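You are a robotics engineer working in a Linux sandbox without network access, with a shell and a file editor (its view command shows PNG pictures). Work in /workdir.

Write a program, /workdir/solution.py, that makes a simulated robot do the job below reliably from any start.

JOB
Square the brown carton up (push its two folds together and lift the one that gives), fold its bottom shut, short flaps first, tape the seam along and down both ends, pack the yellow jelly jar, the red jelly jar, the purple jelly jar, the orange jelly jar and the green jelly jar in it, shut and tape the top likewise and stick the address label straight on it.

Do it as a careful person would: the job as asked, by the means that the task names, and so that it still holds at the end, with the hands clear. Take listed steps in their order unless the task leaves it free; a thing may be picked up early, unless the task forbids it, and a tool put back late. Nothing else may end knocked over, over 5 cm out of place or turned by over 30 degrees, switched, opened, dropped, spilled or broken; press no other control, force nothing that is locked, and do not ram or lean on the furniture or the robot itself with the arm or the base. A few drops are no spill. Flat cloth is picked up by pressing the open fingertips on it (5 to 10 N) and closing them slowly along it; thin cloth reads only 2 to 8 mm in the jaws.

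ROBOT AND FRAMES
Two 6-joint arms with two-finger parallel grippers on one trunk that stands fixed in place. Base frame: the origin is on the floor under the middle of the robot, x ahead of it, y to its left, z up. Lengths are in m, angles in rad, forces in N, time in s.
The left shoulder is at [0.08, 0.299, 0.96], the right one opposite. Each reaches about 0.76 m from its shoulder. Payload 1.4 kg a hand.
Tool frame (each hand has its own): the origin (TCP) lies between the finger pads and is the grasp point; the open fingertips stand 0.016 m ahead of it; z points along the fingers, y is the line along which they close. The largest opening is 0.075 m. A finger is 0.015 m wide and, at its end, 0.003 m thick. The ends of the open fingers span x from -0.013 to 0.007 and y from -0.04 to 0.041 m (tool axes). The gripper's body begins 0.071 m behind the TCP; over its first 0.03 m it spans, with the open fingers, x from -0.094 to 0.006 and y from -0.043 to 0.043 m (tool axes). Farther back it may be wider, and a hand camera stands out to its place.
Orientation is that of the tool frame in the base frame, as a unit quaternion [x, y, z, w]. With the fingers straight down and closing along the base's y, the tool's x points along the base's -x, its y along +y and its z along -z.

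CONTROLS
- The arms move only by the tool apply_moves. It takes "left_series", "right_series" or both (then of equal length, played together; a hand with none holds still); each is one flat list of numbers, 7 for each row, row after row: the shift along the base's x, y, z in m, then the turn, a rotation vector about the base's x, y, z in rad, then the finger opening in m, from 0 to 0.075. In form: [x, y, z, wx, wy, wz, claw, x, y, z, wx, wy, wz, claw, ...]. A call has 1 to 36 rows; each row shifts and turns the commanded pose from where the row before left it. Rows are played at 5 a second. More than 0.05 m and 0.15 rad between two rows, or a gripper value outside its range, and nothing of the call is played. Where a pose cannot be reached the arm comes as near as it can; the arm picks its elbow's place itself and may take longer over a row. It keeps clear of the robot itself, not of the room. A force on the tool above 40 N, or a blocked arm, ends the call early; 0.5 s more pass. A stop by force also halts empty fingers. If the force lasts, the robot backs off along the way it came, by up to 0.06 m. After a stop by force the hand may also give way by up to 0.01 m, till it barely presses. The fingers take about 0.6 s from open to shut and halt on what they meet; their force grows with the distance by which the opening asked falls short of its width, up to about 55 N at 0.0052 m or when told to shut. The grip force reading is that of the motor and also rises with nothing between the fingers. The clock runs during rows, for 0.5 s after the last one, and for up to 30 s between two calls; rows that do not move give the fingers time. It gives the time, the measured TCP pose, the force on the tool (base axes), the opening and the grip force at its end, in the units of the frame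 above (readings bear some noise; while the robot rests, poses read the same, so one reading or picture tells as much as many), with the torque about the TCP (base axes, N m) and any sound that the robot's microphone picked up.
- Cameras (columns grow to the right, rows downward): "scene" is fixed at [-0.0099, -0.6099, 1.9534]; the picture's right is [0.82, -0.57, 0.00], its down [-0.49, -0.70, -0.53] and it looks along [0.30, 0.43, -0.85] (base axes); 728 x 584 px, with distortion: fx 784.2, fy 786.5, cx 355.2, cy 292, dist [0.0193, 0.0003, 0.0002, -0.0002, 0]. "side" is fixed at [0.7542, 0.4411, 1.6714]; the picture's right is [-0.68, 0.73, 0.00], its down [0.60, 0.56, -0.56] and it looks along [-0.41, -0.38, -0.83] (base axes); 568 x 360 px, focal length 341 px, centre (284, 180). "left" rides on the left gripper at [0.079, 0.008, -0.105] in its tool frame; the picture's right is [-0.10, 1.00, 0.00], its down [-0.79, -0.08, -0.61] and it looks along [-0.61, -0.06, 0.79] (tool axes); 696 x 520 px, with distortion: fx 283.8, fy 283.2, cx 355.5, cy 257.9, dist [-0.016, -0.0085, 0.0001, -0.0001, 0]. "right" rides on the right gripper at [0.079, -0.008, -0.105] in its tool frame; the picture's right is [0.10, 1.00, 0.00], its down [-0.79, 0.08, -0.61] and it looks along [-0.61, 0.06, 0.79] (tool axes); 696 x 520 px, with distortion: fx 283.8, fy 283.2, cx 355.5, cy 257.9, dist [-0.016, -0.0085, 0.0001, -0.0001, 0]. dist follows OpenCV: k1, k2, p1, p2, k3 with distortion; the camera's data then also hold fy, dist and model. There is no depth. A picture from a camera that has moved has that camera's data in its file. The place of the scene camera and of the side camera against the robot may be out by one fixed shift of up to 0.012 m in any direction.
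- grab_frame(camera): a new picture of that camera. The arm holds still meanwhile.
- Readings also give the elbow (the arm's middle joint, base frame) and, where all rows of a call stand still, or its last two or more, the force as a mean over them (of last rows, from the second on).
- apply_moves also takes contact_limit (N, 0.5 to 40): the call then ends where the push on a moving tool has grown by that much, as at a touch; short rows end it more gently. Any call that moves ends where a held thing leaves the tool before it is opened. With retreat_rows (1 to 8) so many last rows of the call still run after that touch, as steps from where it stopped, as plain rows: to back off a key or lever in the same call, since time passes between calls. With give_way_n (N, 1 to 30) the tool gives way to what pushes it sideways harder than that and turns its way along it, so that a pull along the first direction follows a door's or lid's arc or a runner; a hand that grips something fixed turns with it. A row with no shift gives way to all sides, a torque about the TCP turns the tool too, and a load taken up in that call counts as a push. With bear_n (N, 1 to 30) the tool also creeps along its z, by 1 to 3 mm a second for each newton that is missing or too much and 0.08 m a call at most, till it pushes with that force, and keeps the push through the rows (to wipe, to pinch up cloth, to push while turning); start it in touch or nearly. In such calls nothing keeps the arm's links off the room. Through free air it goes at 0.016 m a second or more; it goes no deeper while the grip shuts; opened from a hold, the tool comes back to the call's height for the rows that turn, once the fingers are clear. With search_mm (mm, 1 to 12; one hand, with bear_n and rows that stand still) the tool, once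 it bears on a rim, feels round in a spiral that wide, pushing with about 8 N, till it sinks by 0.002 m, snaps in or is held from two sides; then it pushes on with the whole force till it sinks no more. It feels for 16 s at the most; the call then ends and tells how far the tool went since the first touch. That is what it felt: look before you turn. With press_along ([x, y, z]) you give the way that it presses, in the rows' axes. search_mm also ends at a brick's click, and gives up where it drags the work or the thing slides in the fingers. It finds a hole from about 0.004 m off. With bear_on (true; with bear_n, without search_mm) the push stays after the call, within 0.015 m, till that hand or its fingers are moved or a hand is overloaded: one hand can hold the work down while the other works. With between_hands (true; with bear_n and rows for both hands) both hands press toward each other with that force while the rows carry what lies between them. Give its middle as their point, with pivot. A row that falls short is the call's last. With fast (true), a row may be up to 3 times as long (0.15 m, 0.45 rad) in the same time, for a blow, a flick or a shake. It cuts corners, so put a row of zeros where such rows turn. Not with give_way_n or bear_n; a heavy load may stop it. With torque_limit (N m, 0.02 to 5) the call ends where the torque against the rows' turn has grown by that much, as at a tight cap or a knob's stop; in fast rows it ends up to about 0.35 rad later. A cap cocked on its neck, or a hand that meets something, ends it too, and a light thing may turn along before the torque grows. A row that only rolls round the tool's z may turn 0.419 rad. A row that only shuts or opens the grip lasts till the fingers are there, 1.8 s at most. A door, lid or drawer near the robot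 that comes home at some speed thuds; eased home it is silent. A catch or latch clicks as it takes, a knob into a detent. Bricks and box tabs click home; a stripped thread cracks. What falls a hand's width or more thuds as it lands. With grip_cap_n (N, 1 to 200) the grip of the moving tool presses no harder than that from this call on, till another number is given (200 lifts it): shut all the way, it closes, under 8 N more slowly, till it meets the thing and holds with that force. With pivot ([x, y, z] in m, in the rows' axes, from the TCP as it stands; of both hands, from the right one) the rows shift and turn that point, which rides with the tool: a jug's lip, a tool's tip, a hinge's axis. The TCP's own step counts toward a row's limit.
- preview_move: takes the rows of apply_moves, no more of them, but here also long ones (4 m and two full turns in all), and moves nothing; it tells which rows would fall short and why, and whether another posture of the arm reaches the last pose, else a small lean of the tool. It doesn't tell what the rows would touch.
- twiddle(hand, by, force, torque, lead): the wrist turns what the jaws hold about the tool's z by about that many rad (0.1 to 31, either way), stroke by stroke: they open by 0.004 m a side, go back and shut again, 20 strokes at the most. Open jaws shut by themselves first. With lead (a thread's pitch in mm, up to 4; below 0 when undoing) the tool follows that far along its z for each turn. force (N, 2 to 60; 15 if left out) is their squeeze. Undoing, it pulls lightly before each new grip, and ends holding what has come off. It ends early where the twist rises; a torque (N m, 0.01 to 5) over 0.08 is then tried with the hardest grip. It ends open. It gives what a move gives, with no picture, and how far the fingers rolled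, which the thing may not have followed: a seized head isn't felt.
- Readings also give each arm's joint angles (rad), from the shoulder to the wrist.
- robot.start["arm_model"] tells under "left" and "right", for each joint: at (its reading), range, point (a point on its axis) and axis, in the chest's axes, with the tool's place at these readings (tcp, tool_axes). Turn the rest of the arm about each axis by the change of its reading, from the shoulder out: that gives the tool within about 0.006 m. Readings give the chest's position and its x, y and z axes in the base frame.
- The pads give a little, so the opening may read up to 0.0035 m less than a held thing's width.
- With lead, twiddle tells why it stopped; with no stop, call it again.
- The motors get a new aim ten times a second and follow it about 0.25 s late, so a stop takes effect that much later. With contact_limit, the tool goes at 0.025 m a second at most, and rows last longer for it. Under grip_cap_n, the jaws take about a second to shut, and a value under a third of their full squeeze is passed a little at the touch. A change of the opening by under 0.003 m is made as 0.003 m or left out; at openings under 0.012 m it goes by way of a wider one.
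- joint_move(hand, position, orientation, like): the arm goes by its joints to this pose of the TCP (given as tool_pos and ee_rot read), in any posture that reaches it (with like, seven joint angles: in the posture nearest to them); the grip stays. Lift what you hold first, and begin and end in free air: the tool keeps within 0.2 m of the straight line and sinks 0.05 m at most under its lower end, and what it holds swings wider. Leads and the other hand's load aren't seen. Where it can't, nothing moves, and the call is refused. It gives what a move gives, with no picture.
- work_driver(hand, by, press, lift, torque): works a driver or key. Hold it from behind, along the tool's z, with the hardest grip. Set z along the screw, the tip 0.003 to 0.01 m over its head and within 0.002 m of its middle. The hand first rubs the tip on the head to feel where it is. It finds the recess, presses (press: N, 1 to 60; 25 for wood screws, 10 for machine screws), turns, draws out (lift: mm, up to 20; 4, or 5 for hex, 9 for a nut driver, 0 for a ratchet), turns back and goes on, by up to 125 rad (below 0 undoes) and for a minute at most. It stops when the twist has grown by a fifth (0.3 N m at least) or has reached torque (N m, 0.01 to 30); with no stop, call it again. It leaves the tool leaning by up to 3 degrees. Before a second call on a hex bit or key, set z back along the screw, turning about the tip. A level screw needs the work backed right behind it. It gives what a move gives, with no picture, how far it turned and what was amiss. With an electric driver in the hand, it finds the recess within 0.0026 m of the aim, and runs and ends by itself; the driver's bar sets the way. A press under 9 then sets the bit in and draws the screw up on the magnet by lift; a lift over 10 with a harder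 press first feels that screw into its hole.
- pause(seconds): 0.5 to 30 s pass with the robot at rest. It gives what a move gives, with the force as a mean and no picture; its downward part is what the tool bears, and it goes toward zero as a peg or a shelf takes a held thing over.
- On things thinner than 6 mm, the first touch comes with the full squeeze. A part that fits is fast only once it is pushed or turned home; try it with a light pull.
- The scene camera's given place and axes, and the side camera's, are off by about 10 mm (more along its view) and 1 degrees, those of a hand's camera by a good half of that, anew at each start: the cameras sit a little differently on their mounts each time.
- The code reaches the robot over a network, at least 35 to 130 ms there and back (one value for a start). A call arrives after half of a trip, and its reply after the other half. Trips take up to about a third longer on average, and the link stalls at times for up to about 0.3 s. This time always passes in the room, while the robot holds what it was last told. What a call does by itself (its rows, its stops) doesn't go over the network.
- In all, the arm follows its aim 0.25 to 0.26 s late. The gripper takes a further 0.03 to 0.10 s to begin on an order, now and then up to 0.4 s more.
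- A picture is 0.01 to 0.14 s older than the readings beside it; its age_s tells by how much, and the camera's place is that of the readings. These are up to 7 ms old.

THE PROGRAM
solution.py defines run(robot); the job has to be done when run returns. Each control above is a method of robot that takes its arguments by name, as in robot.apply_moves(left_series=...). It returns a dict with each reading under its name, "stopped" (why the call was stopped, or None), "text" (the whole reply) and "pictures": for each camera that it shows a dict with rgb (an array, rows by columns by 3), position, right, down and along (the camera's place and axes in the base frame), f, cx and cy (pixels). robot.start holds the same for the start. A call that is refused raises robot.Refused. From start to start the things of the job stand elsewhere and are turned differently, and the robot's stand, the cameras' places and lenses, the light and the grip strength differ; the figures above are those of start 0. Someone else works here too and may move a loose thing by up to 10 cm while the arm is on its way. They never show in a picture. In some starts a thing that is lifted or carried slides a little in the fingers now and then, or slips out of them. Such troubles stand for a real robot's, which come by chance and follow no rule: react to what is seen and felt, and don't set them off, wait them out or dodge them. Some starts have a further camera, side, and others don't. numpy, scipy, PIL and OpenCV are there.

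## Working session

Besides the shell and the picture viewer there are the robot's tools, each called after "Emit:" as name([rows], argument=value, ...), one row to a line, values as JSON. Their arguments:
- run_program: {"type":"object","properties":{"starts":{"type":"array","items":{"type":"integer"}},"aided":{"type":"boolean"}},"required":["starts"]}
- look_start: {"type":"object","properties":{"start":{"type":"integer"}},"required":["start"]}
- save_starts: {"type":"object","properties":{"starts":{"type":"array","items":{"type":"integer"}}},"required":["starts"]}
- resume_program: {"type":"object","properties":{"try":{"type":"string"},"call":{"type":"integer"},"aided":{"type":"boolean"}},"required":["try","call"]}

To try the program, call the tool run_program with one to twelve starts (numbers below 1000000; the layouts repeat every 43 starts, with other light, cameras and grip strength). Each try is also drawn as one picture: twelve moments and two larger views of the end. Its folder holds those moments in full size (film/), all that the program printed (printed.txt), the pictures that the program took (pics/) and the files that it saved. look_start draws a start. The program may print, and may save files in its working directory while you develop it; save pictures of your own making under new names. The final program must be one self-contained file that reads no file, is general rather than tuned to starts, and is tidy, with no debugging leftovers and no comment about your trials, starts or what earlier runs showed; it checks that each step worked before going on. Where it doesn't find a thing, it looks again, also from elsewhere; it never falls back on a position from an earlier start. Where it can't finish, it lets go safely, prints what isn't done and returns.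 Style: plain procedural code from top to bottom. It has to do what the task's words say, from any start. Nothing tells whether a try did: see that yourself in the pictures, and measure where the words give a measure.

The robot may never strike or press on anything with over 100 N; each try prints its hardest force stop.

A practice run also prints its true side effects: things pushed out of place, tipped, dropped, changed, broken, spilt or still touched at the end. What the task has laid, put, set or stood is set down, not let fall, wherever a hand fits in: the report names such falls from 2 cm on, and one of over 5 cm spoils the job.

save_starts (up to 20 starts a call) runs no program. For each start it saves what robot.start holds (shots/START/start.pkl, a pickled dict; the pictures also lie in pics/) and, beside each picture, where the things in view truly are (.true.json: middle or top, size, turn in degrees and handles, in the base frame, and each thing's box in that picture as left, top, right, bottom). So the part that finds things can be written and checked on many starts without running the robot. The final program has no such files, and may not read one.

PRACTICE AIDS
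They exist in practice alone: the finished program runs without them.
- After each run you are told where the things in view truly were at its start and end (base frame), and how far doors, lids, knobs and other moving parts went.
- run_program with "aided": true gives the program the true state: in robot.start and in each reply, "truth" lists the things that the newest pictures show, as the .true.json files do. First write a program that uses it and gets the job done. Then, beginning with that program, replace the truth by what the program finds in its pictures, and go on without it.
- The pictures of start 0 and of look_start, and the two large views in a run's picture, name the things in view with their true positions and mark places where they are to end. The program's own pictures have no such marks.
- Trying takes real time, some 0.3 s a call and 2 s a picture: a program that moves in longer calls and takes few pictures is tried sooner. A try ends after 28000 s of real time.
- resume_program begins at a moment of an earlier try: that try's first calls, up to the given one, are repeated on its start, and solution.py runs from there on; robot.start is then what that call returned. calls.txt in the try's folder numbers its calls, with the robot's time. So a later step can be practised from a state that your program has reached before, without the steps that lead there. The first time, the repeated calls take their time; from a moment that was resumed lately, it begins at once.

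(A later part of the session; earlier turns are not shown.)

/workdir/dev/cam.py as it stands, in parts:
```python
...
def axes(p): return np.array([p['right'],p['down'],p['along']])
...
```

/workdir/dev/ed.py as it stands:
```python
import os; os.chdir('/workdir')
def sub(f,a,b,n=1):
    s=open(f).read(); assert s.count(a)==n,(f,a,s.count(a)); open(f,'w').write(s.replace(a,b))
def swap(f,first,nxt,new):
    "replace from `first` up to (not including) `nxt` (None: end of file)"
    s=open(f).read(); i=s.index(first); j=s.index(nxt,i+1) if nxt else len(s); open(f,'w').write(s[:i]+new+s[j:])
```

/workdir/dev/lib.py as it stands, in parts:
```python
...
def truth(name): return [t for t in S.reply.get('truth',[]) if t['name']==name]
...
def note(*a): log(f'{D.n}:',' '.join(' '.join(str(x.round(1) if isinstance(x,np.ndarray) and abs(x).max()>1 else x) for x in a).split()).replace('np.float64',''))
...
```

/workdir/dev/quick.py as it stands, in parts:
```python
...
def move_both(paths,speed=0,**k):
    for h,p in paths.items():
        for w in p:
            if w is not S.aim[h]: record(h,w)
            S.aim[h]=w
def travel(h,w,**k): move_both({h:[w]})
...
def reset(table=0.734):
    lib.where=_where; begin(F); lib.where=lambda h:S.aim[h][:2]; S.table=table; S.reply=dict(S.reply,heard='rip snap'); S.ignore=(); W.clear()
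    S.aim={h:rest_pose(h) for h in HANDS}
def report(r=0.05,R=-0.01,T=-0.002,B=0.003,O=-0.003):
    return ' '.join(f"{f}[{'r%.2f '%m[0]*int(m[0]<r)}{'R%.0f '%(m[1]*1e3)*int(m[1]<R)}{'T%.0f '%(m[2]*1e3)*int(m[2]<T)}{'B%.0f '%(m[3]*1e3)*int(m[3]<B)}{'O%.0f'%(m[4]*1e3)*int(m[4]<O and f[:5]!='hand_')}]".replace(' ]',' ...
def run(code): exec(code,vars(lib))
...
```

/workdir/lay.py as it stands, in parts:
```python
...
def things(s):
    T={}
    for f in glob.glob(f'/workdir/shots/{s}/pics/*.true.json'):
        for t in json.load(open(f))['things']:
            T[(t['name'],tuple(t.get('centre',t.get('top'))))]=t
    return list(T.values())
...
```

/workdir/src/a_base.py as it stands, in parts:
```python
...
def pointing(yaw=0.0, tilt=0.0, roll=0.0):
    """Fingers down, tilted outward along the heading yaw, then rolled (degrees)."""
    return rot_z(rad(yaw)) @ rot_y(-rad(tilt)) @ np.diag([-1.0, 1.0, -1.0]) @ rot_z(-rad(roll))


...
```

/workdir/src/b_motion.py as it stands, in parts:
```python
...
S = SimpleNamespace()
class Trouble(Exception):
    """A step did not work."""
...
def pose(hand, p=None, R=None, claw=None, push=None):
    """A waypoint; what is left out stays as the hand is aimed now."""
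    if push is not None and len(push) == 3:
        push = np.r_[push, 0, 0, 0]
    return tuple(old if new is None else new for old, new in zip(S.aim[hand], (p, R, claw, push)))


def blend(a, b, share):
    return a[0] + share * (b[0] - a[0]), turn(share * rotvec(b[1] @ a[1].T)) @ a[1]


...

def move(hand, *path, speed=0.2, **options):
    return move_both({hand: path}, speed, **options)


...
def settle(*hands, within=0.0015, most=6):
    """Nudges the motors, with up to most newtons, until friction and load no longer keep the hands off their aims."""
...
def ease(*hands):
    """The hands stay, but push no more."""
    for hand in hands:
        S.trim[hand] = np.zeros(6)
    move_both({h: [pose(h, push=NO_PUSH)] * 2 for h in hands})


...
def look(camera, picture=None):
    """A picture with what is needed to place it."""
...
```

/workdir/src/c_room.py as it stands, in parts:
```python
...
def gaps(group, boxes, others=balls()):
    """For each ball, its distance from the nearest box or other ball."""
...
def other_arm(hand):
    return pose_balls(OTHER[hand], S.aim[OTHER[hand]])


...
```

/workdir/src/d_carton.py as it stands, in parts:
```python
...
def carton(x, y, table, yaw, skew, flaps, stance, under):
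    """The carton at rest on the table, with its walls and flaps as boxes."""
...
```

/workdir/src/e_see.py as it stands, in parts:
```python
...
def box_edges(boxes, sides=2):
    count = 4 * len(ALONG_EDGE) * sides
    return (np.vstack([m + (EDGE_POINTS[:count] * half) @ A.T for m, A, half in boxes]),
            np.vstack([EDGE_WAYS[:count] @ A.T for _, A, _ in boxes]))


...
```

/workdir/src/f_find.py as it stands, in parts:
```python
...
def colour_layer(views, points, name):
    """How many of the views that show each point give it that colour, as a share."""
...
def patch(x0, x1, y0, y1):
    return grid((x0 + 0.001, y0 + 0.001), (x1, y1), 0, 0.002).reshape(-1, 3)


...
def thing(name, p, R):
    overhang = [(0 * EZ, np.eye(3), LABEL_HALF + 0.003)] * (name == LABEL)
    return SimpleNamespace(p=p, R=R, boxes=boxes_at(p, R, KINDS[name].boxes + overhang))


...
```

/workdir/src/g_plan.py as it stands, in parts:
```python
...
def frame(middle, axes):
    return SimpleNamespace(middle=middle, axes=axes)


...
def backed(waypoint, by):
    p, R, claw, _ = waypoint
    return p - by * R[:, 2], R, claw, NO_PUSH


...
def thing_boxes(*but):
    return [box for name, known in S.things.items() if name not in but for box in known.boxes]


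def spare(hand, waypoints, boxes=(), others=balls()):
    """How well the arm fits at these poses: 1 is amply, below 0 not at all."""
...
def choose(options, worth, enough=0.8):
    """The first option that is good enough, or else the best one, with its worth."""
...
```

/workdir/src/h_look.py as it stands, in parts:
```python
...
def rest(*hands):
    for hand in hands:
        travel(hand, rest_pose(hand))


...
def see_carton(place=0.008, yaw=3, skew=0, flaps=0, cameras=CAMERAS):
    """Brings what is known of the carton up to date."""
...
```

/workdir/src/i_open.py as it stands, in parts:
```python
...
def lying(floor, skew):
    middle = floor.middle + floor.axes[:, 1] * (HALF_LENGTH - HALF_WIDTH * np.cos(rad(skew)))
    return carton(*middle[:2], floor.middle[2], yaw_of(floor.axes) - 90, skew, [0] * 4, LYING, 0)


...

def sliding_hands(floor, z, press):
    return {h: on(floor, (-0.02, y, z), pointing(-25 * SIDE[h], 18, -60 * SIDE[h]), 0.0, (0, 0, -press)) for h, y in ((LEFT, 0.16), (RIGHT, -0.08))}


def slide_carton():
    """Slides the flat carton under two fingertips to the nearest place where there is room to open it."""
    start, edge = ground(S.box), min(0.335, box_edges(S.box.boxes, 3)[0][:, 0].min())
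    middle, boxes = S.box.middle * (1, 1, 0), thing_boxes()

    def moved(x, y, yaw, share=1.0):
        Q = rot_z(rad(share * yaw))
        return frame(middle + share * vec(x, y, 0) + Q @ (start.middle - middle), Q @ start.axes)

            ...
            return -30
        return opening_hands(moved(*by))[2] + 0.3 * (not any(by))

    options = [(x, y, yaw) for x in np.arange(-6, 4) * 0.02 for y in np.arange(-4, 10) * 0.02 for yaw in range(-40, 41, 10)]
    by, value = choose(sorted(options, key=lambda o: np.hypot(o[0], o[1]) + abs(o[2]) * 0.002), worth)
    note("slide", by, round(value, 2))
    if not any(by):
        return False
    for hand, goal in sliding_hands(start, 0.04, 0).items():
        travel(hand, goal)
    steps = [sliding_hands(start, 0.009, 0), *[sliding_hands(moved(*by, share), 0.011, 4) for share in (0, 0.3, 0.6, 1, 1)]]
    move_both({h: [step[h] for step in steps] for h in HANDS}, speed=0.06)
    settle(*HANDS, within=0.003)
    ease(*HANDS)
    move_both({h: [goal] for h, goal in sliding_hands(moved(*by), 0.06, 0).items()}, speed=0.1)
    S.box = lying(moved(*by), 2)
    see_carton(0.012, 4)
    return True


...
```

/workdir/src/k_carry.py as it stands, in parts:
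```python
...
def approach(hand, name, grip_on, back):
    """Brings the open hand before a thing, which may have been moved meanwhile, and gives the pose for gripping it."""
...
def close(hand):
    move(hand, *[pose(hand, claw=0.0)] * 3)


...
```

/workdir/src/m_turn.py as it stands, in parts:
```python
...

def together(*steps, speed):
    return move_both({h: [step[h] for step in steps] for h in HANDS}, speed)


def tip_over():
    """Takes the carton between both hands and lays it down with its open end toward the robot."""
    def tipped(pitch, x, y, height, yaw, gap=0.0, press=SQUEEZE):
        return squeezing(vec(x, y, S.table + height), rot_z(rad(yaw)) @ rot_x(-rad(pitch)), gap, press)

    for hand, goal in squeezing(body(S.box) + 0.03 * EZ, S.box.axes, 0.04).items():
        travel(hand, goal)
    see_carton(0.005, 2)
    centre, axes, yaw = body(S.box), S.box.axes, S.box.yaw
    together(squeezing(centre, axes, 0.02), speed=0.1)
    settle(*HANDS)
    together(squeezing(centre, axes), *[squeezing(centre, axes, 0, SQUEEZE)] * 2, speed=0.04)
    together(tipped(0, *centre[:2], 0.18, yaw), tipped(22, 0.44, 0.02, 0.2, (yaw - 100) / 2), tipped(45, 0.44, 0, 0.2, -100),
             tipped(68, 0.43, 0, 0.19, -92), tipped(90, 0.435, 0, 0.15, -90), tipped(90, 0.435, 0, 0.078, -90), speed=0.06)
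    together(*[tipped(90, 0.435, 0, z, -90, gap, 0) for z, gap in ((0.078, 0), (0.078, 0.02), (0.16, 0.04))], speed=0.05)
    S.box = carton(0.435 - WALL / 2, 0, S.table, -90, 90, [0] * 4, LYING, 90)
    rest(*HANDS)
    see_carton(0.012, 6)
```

```bash
cd /workdir && python3 - <<'E'
import sys; sys.path.insert(0,'dev')
from ed import *
swap('src/i_open.py','def sliding_hands(','def slide_carton(','''def drag(start, goal, tips, press):
    """Slides the carton under both hands' fingertips from one frame to the other; tips gives their places and axes in it."""
    def hands(share, up, push=0):
        base = frame(*blend((start.middle, start.axes), (goal.middle, goal.axes), share))
        return {h: on(base, place + up * EZ, R, 0.0, -push * EZ) for h, (place, R) in tips.items()}

    for hand, waypoint in hands(0, 0.035).items():
        travel(hand, waypoint)
    together(hands(0, -0.002), *[hands(share, 0, press) for share in (0, 0.3, 0.6, 1, 1)], speed=0.06)
    settle(*HANDS, within=0.003)
    ease(*HANDS)
    together(hands(1, 0.05), speed=0.1)


''')
swap('src/i_open.py','    for hand, goal in sliding_hands(start','    S.box = lying(moved','''    drag(start, moved(*by), {h: (vec(-0.02, y, 0.011), pointing(-25 * SIDE[h], 18, -60 * SIDE[h])) for h, y in ((LEFT, 0.16), (RIGHT, -0.08))}, 4)
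''')
swap('src/m_turn.py','def together(','def tip_over(','')
sub('src/b_motion.py','''def move(hand, *path''','''def together(*steps, speed):
    return move_both({h: [step[h] for step in steps] for h in HANDS}, speed)


def move(hand, *path''')
E
cat > src/o_label.py <<'E'


# ---------------------------------------------------------------- the label

LABEL_YAW, LABEL_LANE, FAR_END, FREE_LENGTH = -160, -0.025, -0.057, 0.1


def turn_for_label():
    """Turns the shut carton so that the left hand can lay the label along it."""
    def goal(shift_by):
        return carton(*S.box.middle[:2] + shift_by, S.table, LABEL_YAW, 90, [90] * 4, STANDING, 90)

    def room(shift_by):
        edges = box_edges(goal(shift_by).boxes)[0]
        return gaps(np.c_[edges, np.zeros(len(edges))], thing_boxes()).min()

    see_carton(0.005, 2)
    by, _ = choose([(0, -y) for y in (0, 0.02, 0.04, 0.06)], room, 0.025)
    drag(S.box, goal(by), {LEFT: (vec(-0.075, 0, CARD + 0.002), pointing(125, 20)), RIGHT: (vec(0.075, 0, CARD + 0.002), pointing(190, 20))}, 5)
    S.box = goal(by)
    rest(*HANDS)
    see_carton(0.01, 6)


def whiteness(p, R):
    """How much of the label's shape looks white there."""
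    return colour_layer([look(camera) for camera in CAMERAS], p + patch(-0.045, 0.045, -0.03, 0.03)[None] @ R.T, "white").mean()


def label_grip(label):
    """Open jaws over and under the end that stands out from the feeder."""
    def at_tilt(tilt):
        return on(frame(label.p, label.R), (0.014 - LABEL_HALF[0], 0, 0), pointing(0, tilt, -90), 0.03)

    return at_tilt(choose((62, 56, 68, 50), lambda tilt: spare(LEFT, [at_tilt(tilt), backed(at_tilt(tilt), 0.08)]))[0])


def take_label():
    goal = approach(LEFT, LABEL, label_grip, 0.08)
    label = S.things[LABEL]
    move(LEFT, (goal[0] - 0.03 * label.R[:, 0], *goal[1:]), speed=0.06)
    settle(LEFT)
    move(LEFT, goal, speed=0.04)
    settle(LEFT)
    close(LEFT)
    move(LEFT, *[pose(LEFT, goal[0] + label.R @ by) for by in ((-0.01, 0, 0.015), (-0.03, 0, 0.055), (-0.05, 0, 0.115))], speed=0.035)
    travel(LEFT, laying(34, 0.05))
    note("white", whiteness(label.p, label.R), [t.get("centre") for t in truth(LABEL)])
    if whiteness(label.p, label.R) > 0.35:
        raise Trouble("the label stayed on the feeder")


def laying(slope, up=0.0):
    """The left hand, which holds the label at this slope with its far end on the carton."""
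    a = rad(slope)
    return at(FAR_END + FREE_LENGTH * np.cos(a), LABEL_LANE, 0.004 + up + FREE_LENGTH * np.sin(a), pointing(180, 68, -90))


def lay_label():
    """The left hand lays the label down from its far end; the right one holds it there while the left draws off, then wipes it on."""
    def wiper(along, up=0.0, press=0):
        return at(FAR_END + along, LABEL_LANE, 0.006 + up, R, 0.0, (0, 0, -press))

    see_carton(0.004, 1)
    move(LEFT, laying(34, 0.03), speed=0.05)
    settle(LEFT)
    move(LEFT, *[laying(slope) for slope in (34, 25, 15, 6)], speed=0.04)
    settle(LEFT)
    R, _ = choose([pointing(h, t, r) for t in (35, 25, 45) for h in (230, 215, 245) for r in (0, 90, -90)],
                  lambda R: spare(RIGHT, [at(FAR_END + s, LABEL_LANE, z, R) for s, z in ((0.02, 0.04), (0.05, 0.006))], (), other_arm(RIGHT)))
    note("wiper", _, [(t.get("centre"), t.get("yaw"), t.get("tilt")) for t in truth(LABEL)])
    travel(RIGHT, wiper(0.015, 0.04))
    settle(RIGHT)
    move(RIGHT, wiper(0.015), wiper(0.015, 0, 6), wiper(0.05, 0, 6), wiper(0.05, 0, 11), speed=0.04)
    move(LEFT, *[pose(LEFT, claw=0.012)] * 3)
    back, place = S.box.axes[:, 0], S.aim[LEFT][0]
    move(LEFT, pose(LEFT, place + 0.04 * back), pose(LEFT, place + 0.055 * back + 0.04 * EZ), speed=0.03)
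    rest(LEFT)
    move(RIGHT, wiper(0.05, 0, 5), wiper(0.108, 0, 5), wiper(0.108), wiper(0.108, 0.05), speed=0.04)
    rest(RIGHT)
    see_carton(0.004, 1)
    note("white", whiteness(S.box.middle + S.box.axes @ (0, LABEL_LANE, CARD), S.box.axes), truth(LABEL), [t.get("yaw") for t in truth("brown carton")])
E
cat > dev/t.py <<'E'
from quick import *
lib.whiteness=lambda *a:0; lib.truth=lambda *a:[]; lib.note=lambda *a:print(a[:2],end='') if a[0]=='wiper' else 0
for ly in (-150,-160,-170,-180):
  for lane in (-0.025,0.025):
    reset(); S.box=carton(0.415,0.025,S.table,-118,90,[90]*4,STANDING,90); S.things[LABEL]=thing(LABEL,vec(0.54,0.32,0.809),np.eye(3)); lib.LABEL_YAW=ly; lib.LABEL_LANE=lane
    run('turn_for_label(); take_label(); lay_label()'); print(ly,lane,report(r=0.1,R=0.005,O=0.005))
E
python3 dev/t.py
```

```text
('wiper', 1)-150 -0.025 take_label.l[B-8] lay_label.l[r0.02 R-6]
('wiper', 1)-150 0.025 travel.l[O-10] take_label.l[B-8] lay_label.l[r-0.24 R-4 O-1]
('wiper', 1)-160 -0.025 take_label.l[B-8] lay_label.l[R-11]
('wiper', 1)-160 0.025 travel.l[O-5] take_label.l[B-8] lay_label.l[R-12]
('wiper', 1)-170 -0.025 drag.l[O-3] take_label.l[B-8] lay_label.l[R-6]
('wiper', 1)-170 0.025 drag.l[O-3] take_label.l[B-8] lay_label.l[R-18]
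('wiper', 1)-180 -0.025 drag.l[O-12] drag.r[O1] take_label.l[B-8] lay_label.l[R-2]
('wiper', 1)-180 0.025 drag.l[O-12] drag.r[O1] take_label.l[B-8] lay_label.l[R-9]
```

```bash
cd /workdir && wc -l src/*.py dev/*.py dev/*.sh
```

```text
   246 src/a_base.py
   254 src/b_motion.py
   102 src/c_room.py
    33 src/d_carton.py
   174 src/e_see.py
   186 src/f_find.py
    56 src/g_plan.py
    65 src/h_look.py
   173 src/i_open.py
   171 src/j_close.py
    69 src/k_carry.py
   156 src/l_tape.py
    35 src/m_turn.py
   132 src/n_jars.py
    82 src/o_label.py
    65 dev/ba.py
    69 dev/ba3.py
    22 dev/cam.py
    21 dev/chk1.py
    30 dev/data.py
    40 dev/dry.py
     6 dev/ed.py
    33 dev/fit.py
    48 dev/gauge.py
    62 dev/geo.py
    22 dev/gunk.py
    44 dev/kin.py
    15 dev/kp.py
    29 dev/layouts.py
   137 dev/lib.py
    93 dev/lib0.py
    15 dev/mont.py
    27 dev/ortho.py
    23 dev/post.py
    28 dev/quick.py
    13 dev/resid.py
    33 dev/retrack.py
    33 dev/search1.py
    27 dev/search2.py
    20 dev/search3.py
    33 dev/search4.py
    19 dev/search5.py
    27 dev/search6.py
    26 dev/search7.py
     6 dev/t.py
    16 dev/t1.py
    19 dev/t2.py
    11 dev/t3.py
    14 dev/t4.py
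    28 dev/t5.py
    14 dev/t6.py
     3 dev/sol.sh
     6 dev/steps.sh
  3111 total
```

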